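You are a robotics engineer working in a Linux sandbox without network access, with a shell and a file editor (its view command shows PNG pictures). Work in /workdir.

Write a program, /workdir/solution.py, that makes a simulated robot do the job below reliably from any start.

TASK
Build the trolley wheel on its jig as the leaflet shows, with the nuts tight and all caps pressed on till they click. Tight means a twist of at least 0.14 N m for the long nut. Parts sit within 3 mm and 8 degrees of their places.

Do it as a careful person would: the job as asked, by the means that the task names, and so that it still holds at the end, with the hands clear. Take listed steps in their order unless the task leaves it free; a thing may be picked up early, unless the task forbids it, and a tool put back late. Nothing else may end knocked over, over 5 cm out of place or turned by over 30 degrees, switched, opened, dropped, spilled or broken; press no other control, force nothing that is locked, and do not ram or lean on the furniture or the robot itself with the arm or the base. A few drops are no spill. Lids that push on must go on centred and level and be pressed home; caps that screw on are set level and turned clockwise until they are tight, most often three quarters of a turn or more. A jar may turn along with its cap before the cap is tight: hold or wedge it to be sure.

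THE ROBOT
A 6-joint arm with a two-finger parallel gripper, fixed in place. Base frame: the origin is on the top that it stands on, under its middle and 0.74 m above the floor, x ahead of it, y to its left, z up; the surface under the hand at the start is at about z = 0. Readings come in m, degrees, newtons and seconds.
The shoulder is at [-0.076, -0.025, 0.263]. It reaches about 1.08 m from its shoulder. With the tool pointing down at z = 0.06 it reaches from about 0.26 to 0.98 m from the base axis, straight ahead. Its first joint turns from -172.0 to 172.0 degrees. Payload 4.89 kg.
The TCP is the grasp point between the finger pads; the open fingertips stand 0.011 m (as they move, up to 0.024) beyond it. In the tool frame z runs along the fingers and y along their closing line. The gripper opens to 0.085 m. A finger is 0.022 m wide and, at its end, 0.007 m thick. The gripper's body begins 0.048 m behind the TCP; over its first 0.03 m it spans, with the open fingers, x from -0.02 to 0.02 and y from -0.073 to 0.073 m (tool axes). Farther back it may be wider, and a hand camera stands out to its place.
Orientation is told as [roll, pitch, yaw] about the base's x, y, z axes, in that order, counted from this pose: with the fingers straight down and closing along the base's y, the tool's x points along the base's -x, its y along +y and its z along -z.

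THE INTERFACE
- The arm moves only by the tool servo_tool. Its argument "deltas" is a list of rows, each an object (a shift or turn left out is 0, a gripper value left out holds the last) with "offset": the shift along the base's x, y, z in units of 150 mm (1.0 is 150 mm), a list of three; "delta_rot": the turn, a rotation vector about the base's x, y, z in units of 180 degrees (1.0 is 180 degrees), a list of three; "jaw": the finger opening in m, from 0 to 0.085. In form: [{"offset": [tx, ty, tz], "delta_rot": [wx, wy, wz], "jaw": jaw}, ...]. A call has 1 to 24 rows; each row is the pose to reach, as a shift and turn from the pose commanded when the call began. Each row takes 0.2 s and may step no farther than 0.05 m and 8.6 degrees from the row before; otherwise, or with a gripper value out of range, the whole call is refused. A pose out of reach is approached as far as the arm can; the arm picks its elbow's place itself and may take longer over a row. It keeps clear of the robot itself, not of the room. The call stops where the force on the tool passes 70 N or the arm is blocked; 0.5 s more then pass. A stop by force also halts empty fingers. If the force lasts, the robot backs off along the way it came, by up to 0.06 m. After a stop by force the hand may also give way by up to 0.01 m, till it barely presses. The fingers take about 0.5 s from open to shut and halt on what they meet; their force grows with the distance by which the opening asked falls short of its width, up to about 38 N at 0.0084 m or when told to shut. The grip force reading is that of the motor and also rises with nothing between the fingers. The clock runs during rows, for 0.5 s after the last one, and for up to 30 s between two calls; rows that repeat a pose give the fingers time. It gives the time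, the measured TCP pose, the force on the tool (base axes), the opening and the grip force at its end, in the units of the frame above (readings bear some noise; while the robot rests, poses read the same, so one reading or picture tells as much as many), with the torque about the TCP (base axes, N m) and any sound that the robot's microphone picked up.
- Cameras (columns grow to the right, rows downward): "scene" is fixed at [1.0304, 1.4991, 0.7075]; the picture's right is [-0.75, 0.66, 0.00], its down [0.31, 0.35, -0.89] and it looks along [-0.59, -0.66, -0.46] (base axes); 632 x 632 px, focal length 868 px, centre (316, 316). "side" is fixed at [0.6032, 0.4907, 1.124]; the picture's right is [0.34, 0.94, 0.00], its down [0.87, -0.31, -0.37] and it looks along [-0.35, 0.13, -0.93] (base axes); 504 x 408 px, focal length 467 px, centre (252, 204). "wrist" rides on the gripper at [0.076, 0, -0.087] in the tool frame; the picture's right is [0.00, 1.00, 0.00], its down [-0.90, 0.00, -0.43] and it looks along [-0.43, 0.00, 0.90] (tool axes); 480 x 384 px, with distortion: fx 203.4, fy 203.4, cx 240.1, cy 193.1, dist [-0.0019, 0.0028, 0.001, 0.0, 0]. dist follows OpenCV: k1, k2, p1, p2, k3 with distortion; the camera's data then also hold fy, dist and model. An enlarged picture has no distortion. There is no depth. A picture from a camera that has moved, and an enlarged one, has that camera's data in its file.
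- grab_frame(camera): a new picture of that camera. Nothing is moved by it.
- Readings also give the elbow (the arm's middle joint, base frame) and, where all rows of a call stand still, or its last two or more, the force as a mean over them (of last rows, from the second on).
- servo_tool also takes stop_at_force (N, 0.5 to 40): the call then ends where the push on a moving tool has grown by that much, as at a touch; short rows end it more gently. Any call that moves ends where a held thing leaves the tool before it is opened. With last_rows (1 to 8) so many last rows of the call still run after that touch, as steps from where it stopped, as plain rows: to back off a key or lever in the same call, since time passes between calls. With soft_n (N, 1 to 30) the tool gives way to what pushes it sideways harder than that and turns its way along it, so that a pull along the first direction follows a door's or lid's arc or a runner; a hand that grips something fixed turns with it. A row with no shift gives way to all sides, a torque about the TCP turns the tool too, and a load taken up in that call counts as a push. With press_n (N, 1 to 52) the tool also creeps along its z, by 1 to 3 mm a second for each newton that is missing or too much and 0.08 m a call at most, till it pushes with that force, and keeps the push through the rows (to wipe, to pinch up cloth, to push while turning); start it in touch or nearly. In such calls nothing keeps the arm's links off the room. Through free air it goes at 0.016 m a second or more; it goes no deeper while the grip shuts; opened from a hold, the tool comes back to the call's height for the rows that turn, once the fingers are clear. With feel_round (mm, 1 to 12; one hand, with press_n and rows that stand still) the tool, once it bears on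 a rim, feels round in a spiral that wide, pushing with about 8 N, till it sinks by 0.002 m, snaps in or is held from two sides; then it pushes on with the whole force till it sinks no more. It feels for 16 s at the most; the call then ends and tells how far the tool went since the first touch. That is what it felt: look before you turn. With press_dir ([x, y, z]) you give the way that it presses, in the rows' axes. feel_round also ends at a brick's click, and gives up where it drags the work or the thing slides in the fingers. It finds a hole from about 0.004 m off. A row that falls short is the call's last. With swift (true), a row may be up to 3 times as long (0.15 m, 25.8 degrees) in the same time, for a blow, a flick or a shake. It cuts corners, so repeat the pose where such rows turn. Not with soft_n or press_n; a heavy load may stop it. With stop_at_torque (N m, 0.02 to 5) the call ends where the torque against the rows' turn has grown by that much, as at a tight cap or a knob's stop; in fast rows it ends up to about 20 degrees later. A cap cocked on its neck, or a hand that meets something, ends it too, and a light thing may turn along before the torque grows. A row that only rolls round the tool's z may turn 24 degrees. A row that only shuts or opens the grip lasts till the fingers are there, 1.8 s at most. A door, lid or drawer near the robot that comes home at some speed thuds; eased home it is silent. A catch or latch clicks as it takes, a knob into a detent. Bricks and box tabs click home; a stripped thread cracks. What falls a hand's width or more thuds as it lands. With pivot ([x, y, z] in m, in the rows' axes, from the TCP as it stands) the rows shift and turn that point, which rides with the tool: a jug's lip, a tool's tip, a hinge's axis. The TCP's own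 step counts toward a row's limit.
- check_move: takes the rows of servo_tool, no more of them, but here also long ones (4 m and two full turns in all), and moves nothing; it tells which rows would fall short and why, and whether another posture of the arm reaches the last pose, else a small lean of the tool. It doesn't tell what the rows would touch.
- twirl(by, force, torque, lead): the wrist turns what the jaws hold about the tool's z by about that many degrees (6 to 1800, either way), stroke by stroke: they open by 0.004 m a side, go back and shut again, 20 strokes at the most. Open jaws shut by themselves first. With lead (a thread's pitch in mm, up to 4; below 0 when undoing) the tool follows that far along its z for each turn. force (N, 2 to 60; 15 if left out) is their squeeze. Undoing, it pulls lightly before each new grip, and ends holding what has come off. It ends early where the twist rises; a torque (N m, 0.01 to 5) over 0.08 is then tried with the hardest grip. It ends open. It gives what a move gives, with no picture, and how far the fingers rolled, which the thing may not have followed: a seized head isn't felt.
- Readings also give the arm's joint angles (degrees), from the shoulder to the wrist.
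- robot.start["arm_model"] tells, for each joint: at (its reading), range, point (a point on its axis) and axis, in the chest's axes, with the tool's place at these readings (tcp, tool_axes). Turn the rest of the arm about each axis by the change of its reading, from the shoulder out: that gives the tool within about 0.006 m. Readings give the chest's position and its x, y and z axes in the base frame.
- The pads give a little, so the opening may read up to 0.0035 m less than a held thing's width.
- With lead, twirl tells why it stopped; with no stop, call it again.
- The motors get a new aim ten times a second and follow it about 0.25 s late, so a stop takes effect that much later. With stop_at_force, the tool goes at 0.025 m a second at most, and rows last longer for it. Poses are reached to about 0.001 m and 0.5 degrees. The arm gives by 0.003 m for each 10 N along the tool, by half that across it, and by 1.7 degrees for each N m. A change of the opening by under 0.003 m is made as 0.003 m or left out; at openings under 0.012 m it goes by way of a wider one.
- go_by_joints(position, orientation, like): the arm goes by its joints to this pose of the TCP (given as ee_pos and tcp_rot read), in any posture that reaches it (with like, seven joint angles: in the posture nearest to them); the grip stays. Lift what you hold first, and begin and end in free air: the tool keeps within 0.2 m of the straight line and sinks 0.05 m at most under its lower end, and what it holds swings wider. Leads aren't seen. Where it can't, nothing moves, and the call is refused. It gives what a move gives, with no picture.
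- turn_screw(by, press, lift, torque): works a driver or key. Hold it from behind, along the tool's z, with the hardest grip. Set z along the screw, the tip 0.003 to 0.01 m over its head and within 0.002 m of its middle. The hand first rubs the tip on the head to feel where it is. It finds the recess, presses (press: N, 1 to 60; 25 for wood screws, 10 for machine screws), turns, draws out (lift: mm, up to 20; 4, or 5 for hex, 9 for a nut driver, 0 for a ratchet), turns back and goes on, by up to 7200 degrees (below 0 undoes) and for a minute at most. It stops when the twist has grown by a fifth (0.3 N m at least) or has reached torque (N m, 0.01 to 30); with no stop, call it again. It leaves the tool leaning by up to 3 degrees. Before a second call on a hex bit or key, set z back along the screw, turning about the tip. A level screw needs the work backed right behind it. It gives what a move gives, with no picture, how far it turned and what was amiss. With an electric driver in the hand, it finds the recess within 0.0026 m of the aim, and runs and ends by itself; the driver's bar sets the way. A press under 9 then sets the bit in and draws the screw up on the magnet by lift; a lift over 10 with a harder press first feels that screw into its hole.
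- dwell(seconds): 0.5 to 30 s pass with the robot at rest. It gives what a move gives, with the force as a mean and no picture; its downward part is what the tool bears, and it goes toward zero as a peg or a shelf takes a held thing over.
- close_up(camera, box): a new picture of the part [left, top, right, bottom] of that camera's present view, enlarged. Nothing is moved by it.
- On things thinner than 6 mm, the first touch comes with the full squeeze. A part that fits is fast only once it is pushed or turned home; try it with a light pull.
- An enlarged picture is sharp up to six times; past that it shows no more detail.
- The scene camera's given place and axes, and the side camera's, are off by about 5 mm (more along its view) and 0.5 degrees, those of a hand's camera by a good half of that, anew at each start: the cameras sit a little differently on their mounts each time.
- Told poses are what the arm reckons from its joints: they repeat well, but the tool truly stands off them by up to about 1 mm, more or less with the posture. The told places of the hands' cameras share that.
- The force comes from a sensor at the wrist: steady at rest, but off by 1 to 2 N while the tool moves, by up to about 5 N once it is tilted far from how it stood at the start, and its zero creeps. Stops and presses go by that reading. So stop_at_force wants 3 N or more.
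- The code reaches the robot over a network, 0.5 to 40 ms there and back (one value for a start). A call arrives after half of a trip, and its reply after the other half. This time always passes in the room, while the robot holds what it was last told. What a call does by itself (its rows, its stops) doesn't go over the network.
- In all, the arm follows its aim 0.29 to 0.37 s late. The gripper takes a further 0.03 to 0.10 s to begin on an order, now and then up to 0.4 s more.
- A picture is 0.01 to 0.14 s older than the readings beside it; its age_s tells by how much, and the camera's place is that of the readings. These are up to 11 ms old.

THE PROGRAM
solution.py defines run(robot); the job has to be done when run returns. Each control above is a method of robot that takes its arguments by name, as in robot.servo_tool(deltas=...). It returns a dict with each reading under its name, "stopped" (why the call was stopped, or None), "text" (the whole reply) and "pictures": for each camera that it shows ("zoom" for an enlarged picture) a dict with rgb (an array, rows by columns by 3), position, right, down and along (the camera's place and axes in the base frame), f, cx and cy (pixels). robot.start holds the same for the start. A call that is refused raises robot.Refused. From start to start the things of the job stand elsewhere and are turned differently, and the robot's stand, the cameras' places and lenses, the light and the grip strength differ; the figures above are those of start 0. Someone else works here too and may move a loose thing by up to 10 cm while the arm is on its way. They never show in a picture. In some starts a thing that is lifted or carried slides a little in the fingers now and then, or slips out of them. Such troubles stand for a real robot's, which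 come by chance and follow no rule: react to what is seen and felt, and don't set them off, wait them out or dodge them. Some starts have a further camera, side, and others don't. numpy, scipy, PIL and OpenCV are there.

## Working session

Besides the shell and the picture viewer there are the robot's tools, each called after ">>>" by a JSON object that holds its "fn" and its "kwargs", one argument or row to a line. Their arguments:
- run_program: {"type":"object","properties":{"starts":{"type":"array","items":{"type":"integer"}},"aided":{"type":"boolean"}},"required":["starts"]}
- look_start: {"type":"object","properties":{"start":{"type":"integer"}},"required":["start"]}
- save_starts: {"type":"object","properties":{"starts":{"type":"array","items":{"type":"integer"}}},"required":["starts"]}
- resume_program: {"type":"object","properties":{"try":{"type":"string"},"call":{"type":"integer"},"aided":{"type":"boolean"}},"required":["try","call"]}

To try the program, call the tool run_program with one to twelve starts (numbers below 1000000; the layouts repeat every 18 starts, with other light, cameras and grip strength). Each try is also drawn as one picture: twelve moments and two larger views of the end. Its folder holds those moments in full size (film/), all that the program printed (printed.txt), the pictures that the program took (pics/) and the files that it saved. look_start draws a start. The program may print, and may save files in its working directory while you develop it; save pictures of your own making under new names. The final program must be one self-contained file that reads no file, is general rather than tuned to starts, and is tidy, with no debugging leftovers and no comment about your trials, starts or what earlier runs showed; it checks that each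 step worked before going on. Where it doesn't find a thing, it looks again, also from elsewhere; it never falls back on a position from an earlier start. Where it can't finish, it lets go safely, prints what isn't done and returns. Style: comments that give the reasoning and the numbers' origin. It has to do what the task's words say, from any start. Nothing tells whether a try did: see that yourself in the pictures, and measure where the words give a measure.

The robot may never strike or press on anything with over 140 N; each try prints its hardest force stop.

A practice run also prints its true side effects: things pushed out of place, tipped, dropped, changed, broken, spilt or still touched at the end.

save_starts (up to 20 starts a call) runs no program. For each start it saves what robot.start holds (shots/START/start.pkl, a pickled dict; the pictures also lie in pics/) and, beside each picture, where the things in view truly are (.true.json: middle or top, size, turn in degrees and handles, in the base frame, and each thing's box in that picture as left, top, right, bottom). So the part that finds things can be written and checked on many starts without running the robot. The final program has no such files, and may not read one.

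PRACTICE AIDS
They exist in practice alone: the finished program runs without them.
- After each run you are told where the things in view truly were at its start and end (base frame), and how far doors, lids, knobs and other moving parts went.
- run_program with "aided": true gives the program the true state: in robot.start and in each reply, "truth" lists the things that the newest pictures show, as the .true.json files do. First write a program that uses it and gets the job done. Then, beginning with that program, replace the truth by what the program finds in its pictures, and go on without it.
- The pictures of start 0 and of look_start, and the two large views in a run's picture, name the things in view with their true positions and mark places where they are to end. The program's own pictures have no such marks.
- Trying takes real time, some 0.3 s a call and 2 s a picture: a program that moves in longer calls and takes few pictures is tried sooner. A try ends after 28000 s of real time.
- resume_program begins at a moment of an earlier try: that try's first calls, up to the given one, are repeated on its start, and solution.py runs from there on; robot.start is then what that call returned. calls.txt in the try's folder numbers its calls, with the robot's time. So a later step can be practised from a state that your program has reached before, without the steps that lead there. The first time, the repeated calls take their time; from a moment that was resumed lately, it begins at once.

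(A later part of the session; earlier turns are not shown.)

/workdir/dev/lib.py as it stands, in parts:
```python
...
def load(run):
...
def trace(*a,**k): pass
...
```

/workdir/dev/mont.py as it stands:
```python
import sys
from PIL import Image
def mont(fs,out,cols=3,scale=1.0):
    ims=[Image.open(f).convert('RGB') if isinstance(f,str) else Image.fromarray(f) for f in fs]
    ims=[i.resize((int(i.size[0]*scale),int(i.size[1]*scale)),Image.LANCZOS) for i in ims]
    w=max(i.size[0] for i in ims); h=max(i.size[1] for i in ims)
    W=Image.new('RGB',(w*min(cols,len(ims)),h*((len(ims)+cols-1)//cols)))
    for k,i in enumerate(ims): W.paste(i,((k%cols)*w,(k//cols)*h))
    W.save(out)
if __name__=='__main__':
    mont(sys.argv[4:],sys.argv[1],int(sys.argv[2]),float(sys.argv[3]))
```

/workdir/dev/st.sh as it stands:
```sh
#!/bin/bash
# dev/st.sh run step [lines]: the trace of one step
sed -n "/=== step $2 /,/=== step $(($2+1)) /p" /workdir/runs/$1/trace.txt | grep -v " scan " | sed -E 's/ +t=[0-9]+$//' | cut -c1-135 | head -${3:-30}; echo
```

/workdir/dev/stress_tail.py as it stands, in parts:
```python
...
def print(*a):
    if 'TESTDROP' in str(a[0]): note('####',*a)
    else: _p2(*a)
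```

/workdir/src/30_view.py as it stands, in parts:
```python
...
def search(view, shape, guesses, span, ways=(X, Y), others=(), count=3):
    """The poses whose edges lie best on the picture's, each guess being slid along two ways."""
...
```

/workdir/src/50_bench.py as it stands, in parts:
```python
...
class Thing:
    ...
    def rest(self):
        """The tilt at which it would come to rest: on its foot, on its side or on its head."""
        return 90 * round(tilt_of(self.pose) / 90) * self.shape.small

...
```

>>> {"fn": "run_program", "kwargs": {
  "starts": [0,1,4,10,11,13]
}}

```text
start 0: the program ran to its end; ended at 5634 s after 3093 calls; force stops 0; side effects: none; picture: runs/048_start0/film.png
truly, at the start (base frame, m): 
truly, at the end (base frame, m): studded hub middle [0.2, 0.5, 0.077], turned -90.0 degrees; sealed bearing middle [0.2, 0.5, 0.082], turned -95.0 degrees; sealed bearing middle [0.2, 0.5, 0.056], turned 52.0 degrees; spacer tube middle [0.2, 0.5, 0.069], turned 15.0 degrees; rim half middle [0.2, 0.5, 0.058], turned 90.0 degrees; rim half middle [0.2, 0.5, 0.076], turned 90.0 degrees; solid tyre middle [0.2, 0.501, 0.067], turned 141.0 degrees; flat washer middle [0.169, 0.532, 0.071], turned 39.0 degrees; flat washer middle [0.169, 0.469, 0.071], turned 73.0 degrees; flat washer middle [0.231, 0.531, 0.071], turned 117.0 degrees; flat washer middle [0.232, 0.469, 0.071], turned 145.0 degrees; long nut middle [0.231, 0.469, 0.085], turned -65.0 degrees; stud cap middle [0.169, 0.532, 0.107], turned 64.0 degrees; long nut middle [0.169, 0.532, 0.085], turned 167.0 degrees; stud cap middle [0.169, 0.469, 0.107], turned -154.0 degrees; long nut middle [0.169, 0.469, 0.085], turned -10.0 degrees
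[37 t142] Trying again: the arm didn't get to [0.142 0.792 0.061]: out of reach.
[117 t596] Trying again: the long nut slipped out of the fingers.
[263 t1534] Trying again: the long nut has moved.
[569 t3718] Trying again: no hub cap is to be seen.
[693 t4233] Trying again: no hub cap is to be seen.
[823 t4744] Trying again: no hub cap is to be seen.
[939 t5190] Trying again: the hub cap isn't where it was.
[978 t5425] Trying again: the hub cap isn't where it was.
[1008 t5634] finished

start 1: the program ran to its end; ended at 3533 s after 2112 calls; force stops 0; side effects: none; picture: runs/048_start1/film.png
truly, at the start (base frame, m): 
truly, at the end (base frame, m): studded hub middle [0.2, 0.5, 0.077], turned -180.0 degrees; sealed bearing middle [0.2, 0.5, 0.056], turned 18.0 degrees; sealed bearing middle [0.2, 0.5, 0.082], turned -155.0 degrees; spacer tube middle [0.2, 0.5, 0.069], turned 175.0 degrees; rim half middle [0.2, 0.499, 0.058], turned -180.0 degrees; rim half middle [0.2, 0.5, 0.076], turned 0.0 degrees; solid tyre middle [0.2, 0.5, 0.067], turned 113.0 degrees; flat washer middle [0.23, 0.469, 0.071], turned -15.0 degrees; flat washer middle [0.169, 0.532, 0.071], turned 152.0 degrees; flat washer middle [0.169, 0.468, 0.071], turned 48.0 degrees; flat washer middle [0.231, 0.531, 0.071], turned 27.0 degrees; long nut middle [0.231, 0.469, 0.085], turned -68.0 degrees; stud cap middle [0.231, 0.469, 0.107], turned -37.0 degrees; long nut middle [0.169, 0.531, 0.085], turned 47.0 degrees; stud cap middle [0.231, 0.531, 0.107], turned 126.0 degrees; long nut middle [0.231, 0.531, 0.085], turned -10.0 degrees
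[38 t151] Trying again: the hub slipped out of the fingers.
[124 t697] Trying again: the long nut slipped out of the fingers.
[434 t3245] Trying again: the stud cap slipped out of the fingers.
[482 t3533] finished

start 4: the program ran to its end; ended at 3639 s after 2227 calls; force stops 1, the hardest at 70 N; side effects: none; picture: runs/048_start4/film.png
truly, at the start (base frame, m): 
truly, at the end (base frame, m): studded hub middle [0.2, 0.5, 0.077], turned 90.0 degrees; sealed bearing middle [0.2, 0.5, 0.056], turned -9.0 degrees; spacer tube middle [0.2, 0.5, 0.069], turned -39.0 degrees; rim half middle [0.2, 0.5, 0.058], turned 90.0 degrees; rim half middle [0.201, 0.501, 0.076], turned -90.0 degrees; solid tyre middle [0.2, 0.5, 0.067], turned 120.0 degrees; flat washer middle [0.169, 0.532, 0.071], turned 179.0 degrees; flat washer middle [0.169, 0.469, 0.071], turned 136.0 degrees; flat washer middle [0.231, 0.532, 0.071], turned -174.0 degrees; flat washer middle [0.231, 0.47, 0.071], turned 148.0 degrees; long nut middle [0.231, 0.532, 0.085], turned -3.0 degrees; stud cap middle [0.169, 0.469, 0.107], turned -48.0 degrees; long nut middle [0.231, 0.469, 0.085], turned -5.0 degrees; stud cap middle [0.231, 0.532, 0.107], turned 170.0 degrees; long nut middle [0.169, 0.469, 0.085], turned 114.0 degrees; stud cap middle [0.231, 0.469, 0.107], turned -149.0 degrees
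[78 t268] Trying again: the bearing slipped out of the fingers.
[225 t946] Trying again: the long nut slipped out of the fingers.
[311 t1273] Trying again: the fingers met something beside the washer.
[336 t1329] Trying again: the fingers met something beside the washer.
[651 t3639] finished

start 10: the program ran to its end; ended at 3554 s after 2012 calls; force stops 0; side effects: none; picture: runs/048_start10/film.png
truly, at the start (base frame, m): studded hub middle [0.092, 0.696, 0.031], turned -8.0 degrees; sealed bearing middle [0.363, 0.584, 0.004], turned -87.0 degrees; sealed bearing middle [0.072, 0.395, 0.004], turned 158.0 degrees; spacer tube middle [0.409, 0.392, 0.009], turned -164.0 degrees; rim half middle [0.08, 0.91, 0.009], turned 119.0 degrees; rim half middle [0.322, 0.946, 0.009], turned 33.0 degrees; solid tyre middle [0.286, 0.174, 0.025], turned 85.0 degrees; flat washer middle [0.367, 0.653, 0.019], turned 90.0 degrees; flat washer middle [0.319, 0.653, 0.019], turned 90.0 degrees; flat washer middle [0.271, 0.653, 0.019], turned 90.0 degrees; flat washer middle [0.223, 0.653, 0.019], turned 90.0 degrees; long nut middle [0.134, 0.589, 0.009], turned 58.0 degrees; stud cap middle [0.281, 0.385, 0.009], turned 105.0 degrees; long nut middle [0.316, 0.538, 0.009], turned 125.0 degrees; stud cap middle [0.192, 0.405, 0.009], turned 29.0 degrees; long nut middle [0.091, 0.547, 0.009], turned 69.0 degrees
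truly, at the end (base frame, m): studded hub middle [0.2, 0.5, 0.077], turned 0.0 degrees; sealed bearing middle [0.2, 0.5, 0.056], turned -79.0 degrees; sealed bearing middle [0.2, 0.5, 0.082], turned 120.0 degrees; spacer tube middle [0.2, 0.5, 0.069], turned -136.0 degrees; rim half middle [0.2, 0.501, 0.058], turned 89.0 degrees; rim half middle [0.199, 0.501, 0.076], turned 0.0 degrees; solid tyre middle [0.2, 0.501, 0.067], turned 136.0 degrees; flat washer middle [0.169, 0.532, 0.071], turned -29.0 degrees; flat washer middle [0.169, 0.47, 0.071], turned 3.0 degrees; flat washer middle [0.231, 0.532, 0.071], turned 49.0 degrees; flat washer middle [0.231, 0.469, 0.071], turned 158.0 degrees; long nut middle [0.231, 0.531, 0.085], turned -7.0 degrees; stud cap middle [0.231, 0.531, 0.107], turned 165.0 degrees; long nut middle [0.169, 0.469, 0.085], turned -11.0 degrees; stud cap middle [0.231, 0.469, 0.107], turned 73.0 degrees; long nut middle [0.169, 0.532, 0.085], turned -11.0 degrees
[39 t142] Trying again: the bearing has moved.
[430 t3250] Trying again: the stud cap slipped out of the fingers.
[475 t3554] finished

start 11: the program ran to its end; ended at 2321 s after 1357 calls; force stops 0; side effects: none; picture: runs/048_start11/film.png
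truly, at the start (base frame, m): 
truly, at the end (base frame, m): 
[123 t589] Trying again: no bearing is to be seen.
[162 t772] Trying again: no bearing is to be seen.
[201 t954] Trying again: no bearing is to be seen.
[243 t1141] Trying again: no bearing is to be seen.
[267 t1237] Trying again: the bearing isn't where it was.
[308 t1421] Trying again: no bearing is to be seen.
[348 t1591] Trying again: no bearing is to be seen.
[390 t1785] Trying again: no bearing is to be seen.
[433 t1987] Trying again: no bearing is to be seen.
[470 t2145] Trying again: the bearing isn't where it was.
[510 t2315] Trying again: no bearing is to be seen.
[510 t2315] Stopped: the bearing couldn't be mounted. Not mounted: bearing, lower rim half, tyre, upper rim half, washer, washer, washer, washer, long nut, long nut, long nut, long nut, stud cap, stud cap, stud cap, stud cap, hub cap.
[510 t2321] finished

start 13: the program ran to its end; ended at 4735 s after 2887 calls; force stops 0; side effects: none; picture: runs/048_start13/film.png
truly, at the start (base frame, m): 
truly, at the end (base frame, m): studded hub middle [0.2, 0.501, 0.077], turned -179.0 degrees; sealed bearing middle [0.2, 0.5, 0.082], turned 57.0 degrees; sealed bearing middle [0.2, 0.5, 0.056], turned -15.0 degrees; spacer tube middle [0.2, 0.5, 0.069], turned 133.0 degrees; rim half middle [0.199, 0.5, 0.058], turned 91.0 degrees; rim half middle [0.2, 0.501, 0.076], turned 0.0 degrees; solid tyre middle [0.199, 0.501, 0.067], turned 119.0 degrees; flat washer middle [0.169, 0.532, 0.071], turned 152.0 degrees; flat washer middle [0.17, 0.469, 0.071], turned -120.0 degrees; flat washer middle [0.23, 0.532, 0.071], turned 128.0 degrees; flat washer middle [0.231, 0.47, 0.071], turned -170.0 degrees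; long nut middle [0.231, 0.532, 0.085], turned -17.0 degrees; stud cap middle [0.168, 0.531, 0.107], turned -103.0 degrees; long nut middle [0.168, 0.531, 0.085], turned -4.0 degrees; stud cap middle [0.232, 0.47, 0.107], turned 1.0 degrees; long nut middle [0.169, 0.469, 0.085], turned 111.0 degrees
[148 t642] Trying again: there is no place to set the spacer down.
[191 t794] Trying again: the spacer slipped out of the fingers.
[233 t928] Trying again: there is no place to set the spacer down.
[470 t1834] Trying again: the washer isn't where it was.
[633 t2555] Trying again: the long nut slipped out of the fingers.
[677 t2940] Trying again: the long nut slipped out of the fingers.
[805 t4003] Trying again: the stud cap isn't on the wheel.
[819 t4060] Trying again: the stud cap isn't where it was.
[854 t4280] Trying again: the stud cap slipped out of the fingers.
[927 t4735] finished
```

```bash
cd /workdir; cat > dev/drops.py <<'E'
import glob,re,sys,pickle,numpy as np
for f in sorted(glob.glob('/workdir/runs/%s*/trace.txt'%sys.argv[1])):
    jig=pickle.load(open(f.replace('trace.txt','state0.pkl'),'rb'))['jig'][:2,3]*1e3; print(f.split('/')[3])
    for blk in open(f).read().split('=== step ')[1:]:
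        if 'TESTDROP' not in blk: continue
        m=re.search(r'TESTDROP (.*) r=(\d+)',blk); rest=blk[m.end():]
        ins=[(a,np.array(eval(p)),float(t)) for a,p,t,mm in re.findall(r'\[(\d+)\] inspect %s (\[.*?\]) yaw \S+ tilt (\S+) m=(\S+)'%m[1],rest) if float(mm)>0.6]
        w='[%s] r=%.0f z=%.0f tilt %.0f'%(ins[0][0],np.linalg.norm(ins[0][1][:2]-jig),ins[0][1][2],ins[0][2]) if ins else '-'
        print('  ',blk.split()[0],m[1],m[2],'->',w,'drags',rest.count('   drag'),'troubles',rest.count('Trying'))
E
python3 dev/drops.py 048
```

```text
048_start0
   7 washer 110 -> [178] r=125 z=-0 tilt 0 drags 0 troubles 0
   8 washer 58 -> [211] r=32 z=69 tilt 0 drags 0 troubles 0
   12 long nut 86 -> [287] r=77 z=92 tilt 90 drags 0 troubles 0
   13 long nut 124 -> [322] r=132 z=8 tilt 90 drags 0 troubles 0
   14 long nut 75 -> [359] r=56 z=92 tilt 90 drags 0 troubles 0
   19 hub cap 68 -> [557] r=157 z=3 tilt 90 drags 0 troubles 5
048_start1
   7 washer 155 -> [185] r=155 z=17 tilt 0 drags 0 troubles 0
   12 long nut 113 -> [253] r=142 z=8 tilt 90 drags 0 troubles 0
   13 long nut 140 -> [288] r=143 z=8 tilt 90 drags 0 troubles 0
   15 stud cap 65 -> [362] r=41 z=77 tilt 86 drags 4 troubles 0
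   16 stud cap 31 -> [402] r=49 z=77 tilt 88 drags 1 troubles 0
   17 stud cap 87 -> [430] r=79 z=92 tilt 90 drags 0 troubles 1
048_start10
   8 washer 49 -> [180] r=33 z=69 tilt 0 drags 0 troubles 0
   9 washer 45 -> [216] r=45 z=69 tilt 0 drags 1 troubles 0
   10 washer 49 -> [253] r=48 z=69 tilt 0 drags 0 troubles 0
   12 long nut 49 -> [301] r=76 z=92 tilt 90 drags 0 troubles 0
   14 long nut 15 -> [357] r=38 z=78 tilt 90 drags 1 troubles 0
   18 stud cap 15 -> [457] r=15 z=86 tilt 0 drags 0 troubles 0
048_start11
   2 spacer 91 -> [70] r=130 z=0 tilt 0 drags 0 troubles 0
   3 bearing 13 -> [115] r=2 z=67 tilt 17 drags 0 troubles 11
048_start13
   1 bearing 117 -> [82] r=117 z=0 tilt 0 drags 0 troubles 0
   2 spacer 15 -> [130] r=221 z=9 tilt 90 drags 0 troubles 3
   3 bearing 112 -> [324] r=111 z=0 tilt 0 drags 0 troubles 0
   7 washer 91 -> [466] r=94 z=89 tilt 18 drags 0 troubles 1
   11 long nut 95 -> [609] r=231 z=8 tilt 90 drags 0 troubles 0
   14 long nut 42 -> [741] r=51 z=69 tilt 0 drags 0 troubles 0
   18 stud cap 29 -> [894] r=48 z=86 tilt 180 drags 0 troubles 0
048_start4
   1 bearing 126 -> [75] r=128 z=0 tilt 0 drags 0 troubles 1
   2 spacer 104 -> [145] r=103 z=0 tilt 0 drags 0 troubles 0
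   3 bearing 12 -> [179] r=88 z=0 tilt 0 drags 0 troubles 0
   7 washer 53 -> [306] r=51 z=69 tilt 0 drags 1 troubles 2
   8 washer 24 -> [438] r=39 z=71 tilt 11 drags 2 troubles 0
   12 long nut 59 -> [514] r=55 z=78 tilt 90 drags 1 troubles 0
   15 stud cap 38 -> [601] r=37 z=70 tilt 4 drags 0 troubles 0
```

```bash
cd /workdir; for d in runs/04[3-8]*; do echo $d $(stat -c %y $d/solution.py | cut -c12-19) $(stat -c %y $d/film.png | cut -c12-19); done; dev/st.sh 048_start11 3 22; python3 dev/mont.py tmp/a.png 3 0.8 runs/048_start11/v{115,116}.jpg runs/048_start0/v{557,558}.jpg runs/048_start13/v{146,147}.jpg;  dev/st.sh 048_start0 19 400 | grep "inspect\|####\|glance" | awk '/inspect/ {split($NF,a,"="); if (a[2]<0.5) next} {print}' | head -24
```

```text
runs/043_start30 01:30:04 00:00:00
runs/044_start22 01:53:28 00:00:00
runs/045_start32 02:20:07 00:00:00
runs/046_start25 02:32:18 00:00:00
runs/047_start25 03:23:06 00:00:00
runs/048_start0 03:46:41 00:00:00
runs/048_start1 03:46:53 00:00:00
runs/048_start10 03:46:52 00:00:00
runs/048_start11 03:46:40 00:00:00
runs/048_start13 03:46:40 00:00:00
runs/048_start4 03:46:40 00:00:00
=== step 3 bearing clock 373 call 280
  [79] inspect bearing [313.9, 375.3, 0.0] yaw 0.1 tilt 0.0 m=0.99
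  [81] glance bearing [313.6, 374.9, 0.0] yaw 0.3 tilt 0.0 m=0.96
   down [-0.1  0.2  0.2] cost 0.0
  [82] held bearing [313.2, 375.2, 27.6] yaw 0.3 tilt 0.2 m=0.94
   held d [-0.4  0.1  0.6] rot [ 0.2 -0.2  0. ] w 27.6
#### Trying again: TESTDROP bearing r=13.
  [83] on bearing [200.8, 499.9, 64.6] yaw 44.9 tilt 0.9 m=0.64
   on: colour 0.28 depth 12.5 off 0.7
  [111] inspect bearing [228.4, 462.7, 73.7] yaw -150.6 tilt 92.7 m=0.40
  [113] inspect bearing [67.7, 581.8, 14.1] yaw 56.1 tilt 90.8 m=0.48
  [115] inspect bearing [198.9, 498.9, 67.1] yaw -239.8 tilt 17.2 m=0.64
  [117] inspect bearing [202.0, 501.2, 69.1] yaw -59.9 tilt 20.4 m=0.65
  [119] inspect bearing [336.0, 487.5, 3.5] yaw 70.1 tilt 83.7 m=0.75
  [121] inspect bearing [138.2, 811.3, -5.8] yaw -211.1 tilt 91.2 m=0.56
#### Trying again: no bearing is to be seen.
  [123] on bearing [200.0, 501.2, 68.6] yaw 45.0 tilt 2.9 m=0.43
   on: colour 0.25 depth 10.2 off 0.8
  [150] inspect bearing [200.9, 501.4, 63.5] yaw -0.0 tilt 0.0 m=0.63
  [152] inspect bearing [238.4, 474.1, 59.1] yaw -122.3 tilt 95.6 m=0.46
  [154] inspect bearing [198.7, 500.7, 75.0] yaw 0.0 tilt 0.0 m=0.49
  [156] inspect bearing [334.6, 486.6, 11.5] yaw 70.1 tilt 84.3 m=0.74

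  [435] inspect hub cap [321.3, 369.0, 0.0] yaw -0.3 tilt 0.0 m=0.93
  [437] glance hub cap [321.5, 369.3, 0.0] yaw -0.6 tilt 0.0 m=0.93
#### Trying again: TESTDROP hub cap r=68.
  [557] inspect hub cap [200.8, 656.6, 3.1] yaw 81.8 tilt 89.5 m=0.66
#### Trying again: no hub cap is to be seen.
#### Trying again: no hub cap is to be seen.
#### Trying again: no hub cap is to be seen.
  [935] inspect hub cap [218.3, 666.8, -24.6] yaw -262.4 tilt 90.6 m=0.96
#### Trying again: the hub cap isn't where it was.
  [964] inspect hub cap [240.6, 454.9, 99.1] yaw 42.3 tilt 47.3 m=0.82
  [966] inspect hub cap [240.4, 454.8, 99.5] yaw 42.4 tilt 47.2 m=0.84
  [968] glance hub cap [240.3, 455.0, 99.5] yaw 42.3 tilt 47.2 m=0.75
  [971] inspect hub cap [154.6, 707.9, 24.0] yaw -179.8 tilt 180.0 m=0.95
  [973] glance hub cap [155.1, 708.6, 22.3] yaw -179.8 tilt 180.0 m=0.64
#### Trying again: the hub cap isn't where it was.
  [984] inspect hub cap [78.0, 721.2, 24.0] yaw -179.7 tilt 180.0 m=0.92
  [986] glance hub cap [77.7, 721.9, 22.4] yaw -179.7 tilt 180.0 m=0.58
  [989] inspect hub cap [93.2, 717.7, 23.7] yaw -89.6 tilt 90.0 m=0.68
  [991] glance hub cap [92.6, 718.0, 23.7] yaw -89.7 tilt 90.0 m=0.96
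  [994] inspect hub cap [84.5, 731.9, 23.7] yaw -29.6 tilt 90.0 m=0.72
  [996] glance hub cap [84.5, 732.3, 23.2] yaw -29.7 tilt 90.0 m=0.88
  [999] inspect hub cap [80.1, 719.5, 0.0] yaw -0.3 tilt 0.0 m=0.92
  [1001] glance hub cap [80.4, 719.7, -0.0] yaw -0.3 tilt 0.0 m=0.92
#### finished
```

View /workdir/tmp/a.png

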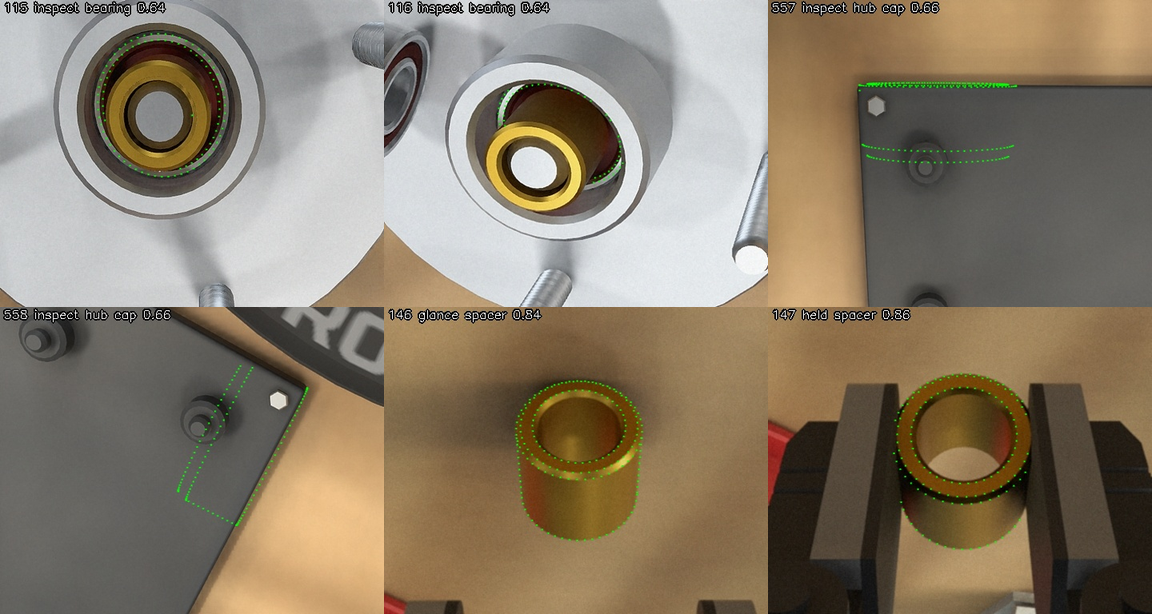

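```bash
cd /workdir; for d in runs/04[3-8]*; do echo $d $(stat -c %z $d/solution.py | cut -c12-19) $(stat -c %z $d/film.png | cut -c12-19) $(grep -o "t=[0-9]*$" $d/trace.txt | tail -1); done; dev/st.sh 048_start13 2 200 | grep -v "on: \| on spacer\|held d" | awk '/inspect/ {split($NF,a,"="); if (a[2]<0.7) next} {print}' | sed -n 5,40p; grep "^\[148\]" runs/048_start13/moves.txt | cut -c1-260 | head -12 | tail -6
```

```text
runs/043_start30 01:30:04 01:52:34 t=13
runs/044_start22 01:53:28 02:18:49 t=5
runs/045_start32 02:20:07 02:23:44
runs/046_start25 02:32:18 03:21:50
runs/047_start25 03:23:06 03:46:00 t=40
runs/048_start0 03:46:41 05:57:47 t=1242
runs/048_start1 03:46:53 05:17:35 t=319
runs/048_start10 03:46:52 05:32:28 t=283
runs/048_start11 03:46:40 04:25:54 t=638
runs/048_start13 03:46:40 05:50:22 t=740
runs/048_start4 03:46:40 05:24:52 t=380
  [96] held spacer [310.3, 458.4, 26.9] yaw 0.2 tilt 0.2 m=0.91
#### Trying again: TESTDROP spacer r=15.
  [132] inspect spacer [385.9, 619.5, 7.5] yaw 81.8 tilt 91.1 m=0.71
  [134] inspect long nut [384.2, 609.2, 8.5] yaw 77.8 tilt 90.0 m=0.88
  [136] glance long nut [383.9, 609.3, 8.5] yaw 77.8 tilt 90.0 m=0.97
   down [-0.2  0.1 -0.4] cost 2.0
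  [137] held long nut [384.4, 609.3, 35.6] yaw -5.1 tilt 90.0 m=0.99
  [138] held long nut [117.7, 716.5, 38.0] yaw -7.3 tilt 90.1 m=0.94
  [141] glance spacer [385.5, 619.4, 9.1] yaw -235.6 tilt 90.0 m=0.71
   down [-0.2 -0.4 -0.4] cost 7.0
  [142] held spacer [385.6, 619.2, 36.5] yaw 67.1 tilt 90.6 m=0.88
  [143] held spacer [147.6, 813.7, 38.5] yaw -76.7 tilt 89.7 m=0.86
  [144] inspect spacer [130.8, 806.9, 8.8] yaw -120.7 tilt 90.0 m=0.73
  [146] glance spacer [130.3, 806.3, 8.3] yaw -120.6 tilt 90.0 m=0.84
   down [-0.  -0.2 -0.1] cost 0.0
  [147] held spacer [130.3, 805.5, 36.0] yaw -110.5 tilt 90.0 m=0.86
#### Trying again: there is no place to set the spacer down.
  [148] held spacer [131.0, 807.1, 39.0] yaw -95.7 tilt 90.1 m=0.88
  [185] inspect spacer [131.5, 806.5, 8.3] yaw -61.0 tilt 90.2 m=0.72
  [189] glance spacer [148.9, 813.8, 8.4] yaw -68.1 tilt 90.0 m=0.82
   down [-0.4 -0.  -0. ] cost 0.0
  [190] held spacer [148.7, 814.1, 36.5] yaw -248.6 tilt 90.0 m=0.87
   !! servo_tool stopped in row 11: the held thing left the tool; the commanded pose is now the measured one
#### Trying again: the spacer slipped out of the fingers.
  [231] glance spacer [123.0, 801.6, 8.9] yaw -251.2 tilt 90.0 m=0.86
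   down [-0.   0.1 -0.1] cost 0.0
  [232] held spacer [122.9, 801.3, 36.3] yaw -71.4 tilt 90.0 m=0.86
#### Trying again: there is no place to set the spacer down.
  [233] held spacer [120.9, 797.2, 38.5] yaw -157.1 tilt 90.0 m=0.86
  [275] glance spacer [138.1, 806.2, 8.8] yaw -71.3 tilt 90.0 m=0.85
   down [-0.3  0.  -0. ] cost 0.0
  [276] held spacer [138.3, 806.4, 36.8] yaw -251.6 tilt 89.7 m=0.86
  [277] held spacer [128.8, 800.3, 30.1] yaw -266.7 tilt 0.4 m=0.94
  [278] inspect spacer [130.1, 799.8, 0.0] yaw 0.2 tilt 0.0 m=0.88
  [280] glance spacer [130.0, 799.3, -0.0] yaw 0.3 tilt 0.0 m=0.87
   down [0.1 0.2 0.6] cost 2.0123637985610307e-07
[148] check would fall short: row 2, 3, 4, 5, 6 (row 2: joint 3 at its end (1 is at the shoulder); short by 0.002 m and 16.0 degrees; no clear posture reaches the last pose from here; it does with the tool turned by [14.0, 5.0, -26.0] degrees about the base ax
[148] check would fall short: row 3, 4, 5, 6 (row 3: joint 3 at its end (1 is at the shoulder); short by 0.007 m and 45.0 degrees; no clear posture reaches the last pose from here)
[148] check would fall short: row 3, 4, 5, 6 (row 3: joint 3 at its end (1 is at the shoulder); short by 0.008 m and 37.0 degrees; no clear posture reaches the last pose from here)
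[148] check would fall short: row 3, 4, 5, 6 (row 3: joint 3 at its end (1 is at the shoulder); short by 0.006 m and 27.0 degrees; no clear posture reaches the last pose from here)
[148] check would fall short: row 2, 3, 4, 5, 6 (row 2: joint 3 at its end (1 is at the shoulder); short by 0.002 m and 16.0 degrees; another posture of the arm reaches the last pose)
[148] check would fall short: row 2, 3, 4, 5, 6 (row 2: joint 3 at its end (1 is at the shoulder); short by 0.002 m and 15.0 degrees; no clear posture reaches the last pose from here)
```

```bash
cd /workdir; ps aux --sort=-%cpu | head -5 | cut -c1-150; uptime; for d in runs/042_start{18,21,22,32} runs/038_start{3,9}; do echo $d $(stat -c '%y %z' $d/solution.py $d/film.png | cut -c6-19,42-55) $(grep -o "t=[0-9]*$" $d/trace.txt | tail -1); done; python3 dev/mont.py tmp/a.png 3 0.8 runs/048_start11/v{111,112}.jpg runs/048_start0/v{964,965}.jpg runs/048_start13/v80{3,4}.jpg; dev/st.sh 048_start13 15 14; grep -B12 -A3 "at 70 N" runs/048_start4/trace.txt | grep -v " scan " | cut -c1-120 | tail -9; grep "^\[37\]" runs/048_start0/moves.txt | cut -c1-200 | head -9
```

```text
USER       PID %CPU %MEM    VSZ   RSS TTY      STAT START   TIME COMMAND
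root         1  0.5  0.3  65104 13260 ?        S<Ll Jan03   2:44 /process_api --firecracker-init --addr 0.0.0.0:2024 --max-ws-buffer-size 32768 --bloc
root      3941  0.4  0.0      0     0 ?        I    03:21   0:45 [kdamond.0]
root      4375  0.0  0.0      0     0 ?        I    05:23   0:00 [kworker/1:0-virtio_vsock]
 06:00:03 up  8:45,  0 users,  load average: 0.09, 0.15, 0.33
runs/042_start18 01-03 23:55:2101-03 23:55:21 01-01 00:00:0001-04 01:04:49 t=130
runs/042_start21 01-03 23:55:2001-03 23:55:20 01-01 00:00:0001-04 01:01:50 t=114
runs/042_start22 01-03 23:55:2001-03 23:55:20 01-01 00:00:0001-04 00:45:49 t=446
runs/042_start32 01-03 23:55:3301-03 23:55:33 01-01 00:00:0001-04 01:02:47 t=112
runs/038_start3 01-03 14:37:1701-03 21:16:32 01-01 00:00:0001-03 21:16:32 t=186
runs/038_start9 01-03 14:37:1501-03 21:16:32 01-01 00:00:0001-03 21:16:32 t=115
=== step 15 stud cap clock 3831 call 2292
  [779] inspect stud cap [344.8, 583.9, 0.0] yaw -0.0 tilt 0.0 m=0.90
  [781] glance stud cap [345.3, 583.6, 0.0] yaw -0.1 tilt 0.0 m=0.82
   down [ 0.   0.2 -0.3] cost 2.4646322079509747e-07
  [782] held stud cap [345.3, 583.7, 28.6] yaw -0.0 tilt 3.2 m=0.85
   held d [ 0.6 -0.2 -0.7] rot [ 0.1 -3.1  0. ] w 16.8
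  [783] held stud cap [231.4, 531.2, 115.1] yaw -0.0 tilt 0.5 m=0.89
   held d [ 0.6  0.2 -0.6] rot [-0.2 -0.4 -0. ] w 16.8
  [784] wheel hub [199.9, 500.2, 45.5] yaw 45.1 tilt 0.0 m=0.88
   insert stud cap short 2.8 err [-0.2  0.   0. ] [0.7 0.3 2.7] [ 0.  -0.6  0.3]
  [785] on stud cap [230.9, 532.0, 99.1] yaw 45.1 tilt 0.3 m=0.83
   on: colour 0.98 depth 1.6 off 0.7
   heard snap
   press touch 116.0 level 114.5 snap

   !! servo_tool stopped in row 3: the held thing left the tool; the commanded pose is now the measured one
   press touch 87.5 level 86.2 
   !! servo_tool stopped in row 3: the held thing left the tool; the commanded pose is now the measured one
   press touch 87.0 level 86.4 
   !! servo_tool stopped in row 3: the held thing left the tool; the commanded pose is now the measured one
   !! servo_tool stopped in row 3: the force on the tool passed its limit at 70 N (the readings are from after the stop)
   press touch 87.0 level 86.4 
  [192] wheel hub [200.4, 500.5, 45.5] yaw 44.9 tilt 0.0 m=0.93  t=125
=== step 4 lower rim half clock 742 call 586
[37] 137.1 #112 servo n=1 [] jaw=None p=[143.2, 791.4, 56.6] r=[0.5, 28.8, 80.4] F=[0.5, 0.4, 0.8] M=[0.08, 0.0, -0.14] w=0.0241 
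[37] 139.2 #113 servo n=7 ['stop_at_force'] jaw=None p=[142.1, 791.3, 27.0] r=[0.0, 29.2, 80.2] F=[-0.3, 1.3, 2.9] M=[-0.02, -0.08, -0.07] w=0.0241 
[37] 140.5 #114 servo n=1 [] jaw=0.032100000000000004 p=[142.1, 791.1, 25.9] r=[0.0, 29.2, 80.2] F=[-0.5, 0.9, 1.4] M=[0.01, -0.12, -0.05] w=0.0323 
[37] 141.6 #115 servo n=3 [] jaw=None p=[142.1, 791.2, 37.9] r=[0.0, 29.1, 80.2] F=[0.3, 0.4, 1.4] M=[0.09, -0.04, -0.13] w=0.0323 
[37] 142.8 #116 servo n=1 [] jaw=0.0373 p=[142.1, 791.2, 37.8] r=[0.0, 29.1, 80.2] F=[-0.1, 0.6, 1.3] M=[0.08, -0.07, -0.09] w=0.0371 
[37] 144.2 #117 servo n=3 [] jaw=None p=[142.3, 789.7, 72.1] r=[0.0, 29.1, 80.2] F=[0.3, 1.0, 0.3] M=[-0.06, -0.03, -0.12] w=0.0371 
[37] 149.8 #119 servo n=23 [] jaw=0.085 p=[224.3, 544.0, 225.2] r=[0.3, 0.0, 60.2] F=[-0.2, 0.2, 0.4] M=[-0.02, -0.02, 0.01] w=0.0853 
[37] 153.6 #122 servo n=15 [] jaw=0.085 p=[199.8, 560.2, 224.4] r=[0.1, 0.0, 0.4] F=[0.6, 0.0, 0.7] M=[0.01, 0.09, 0.0] w=0.0853 
```

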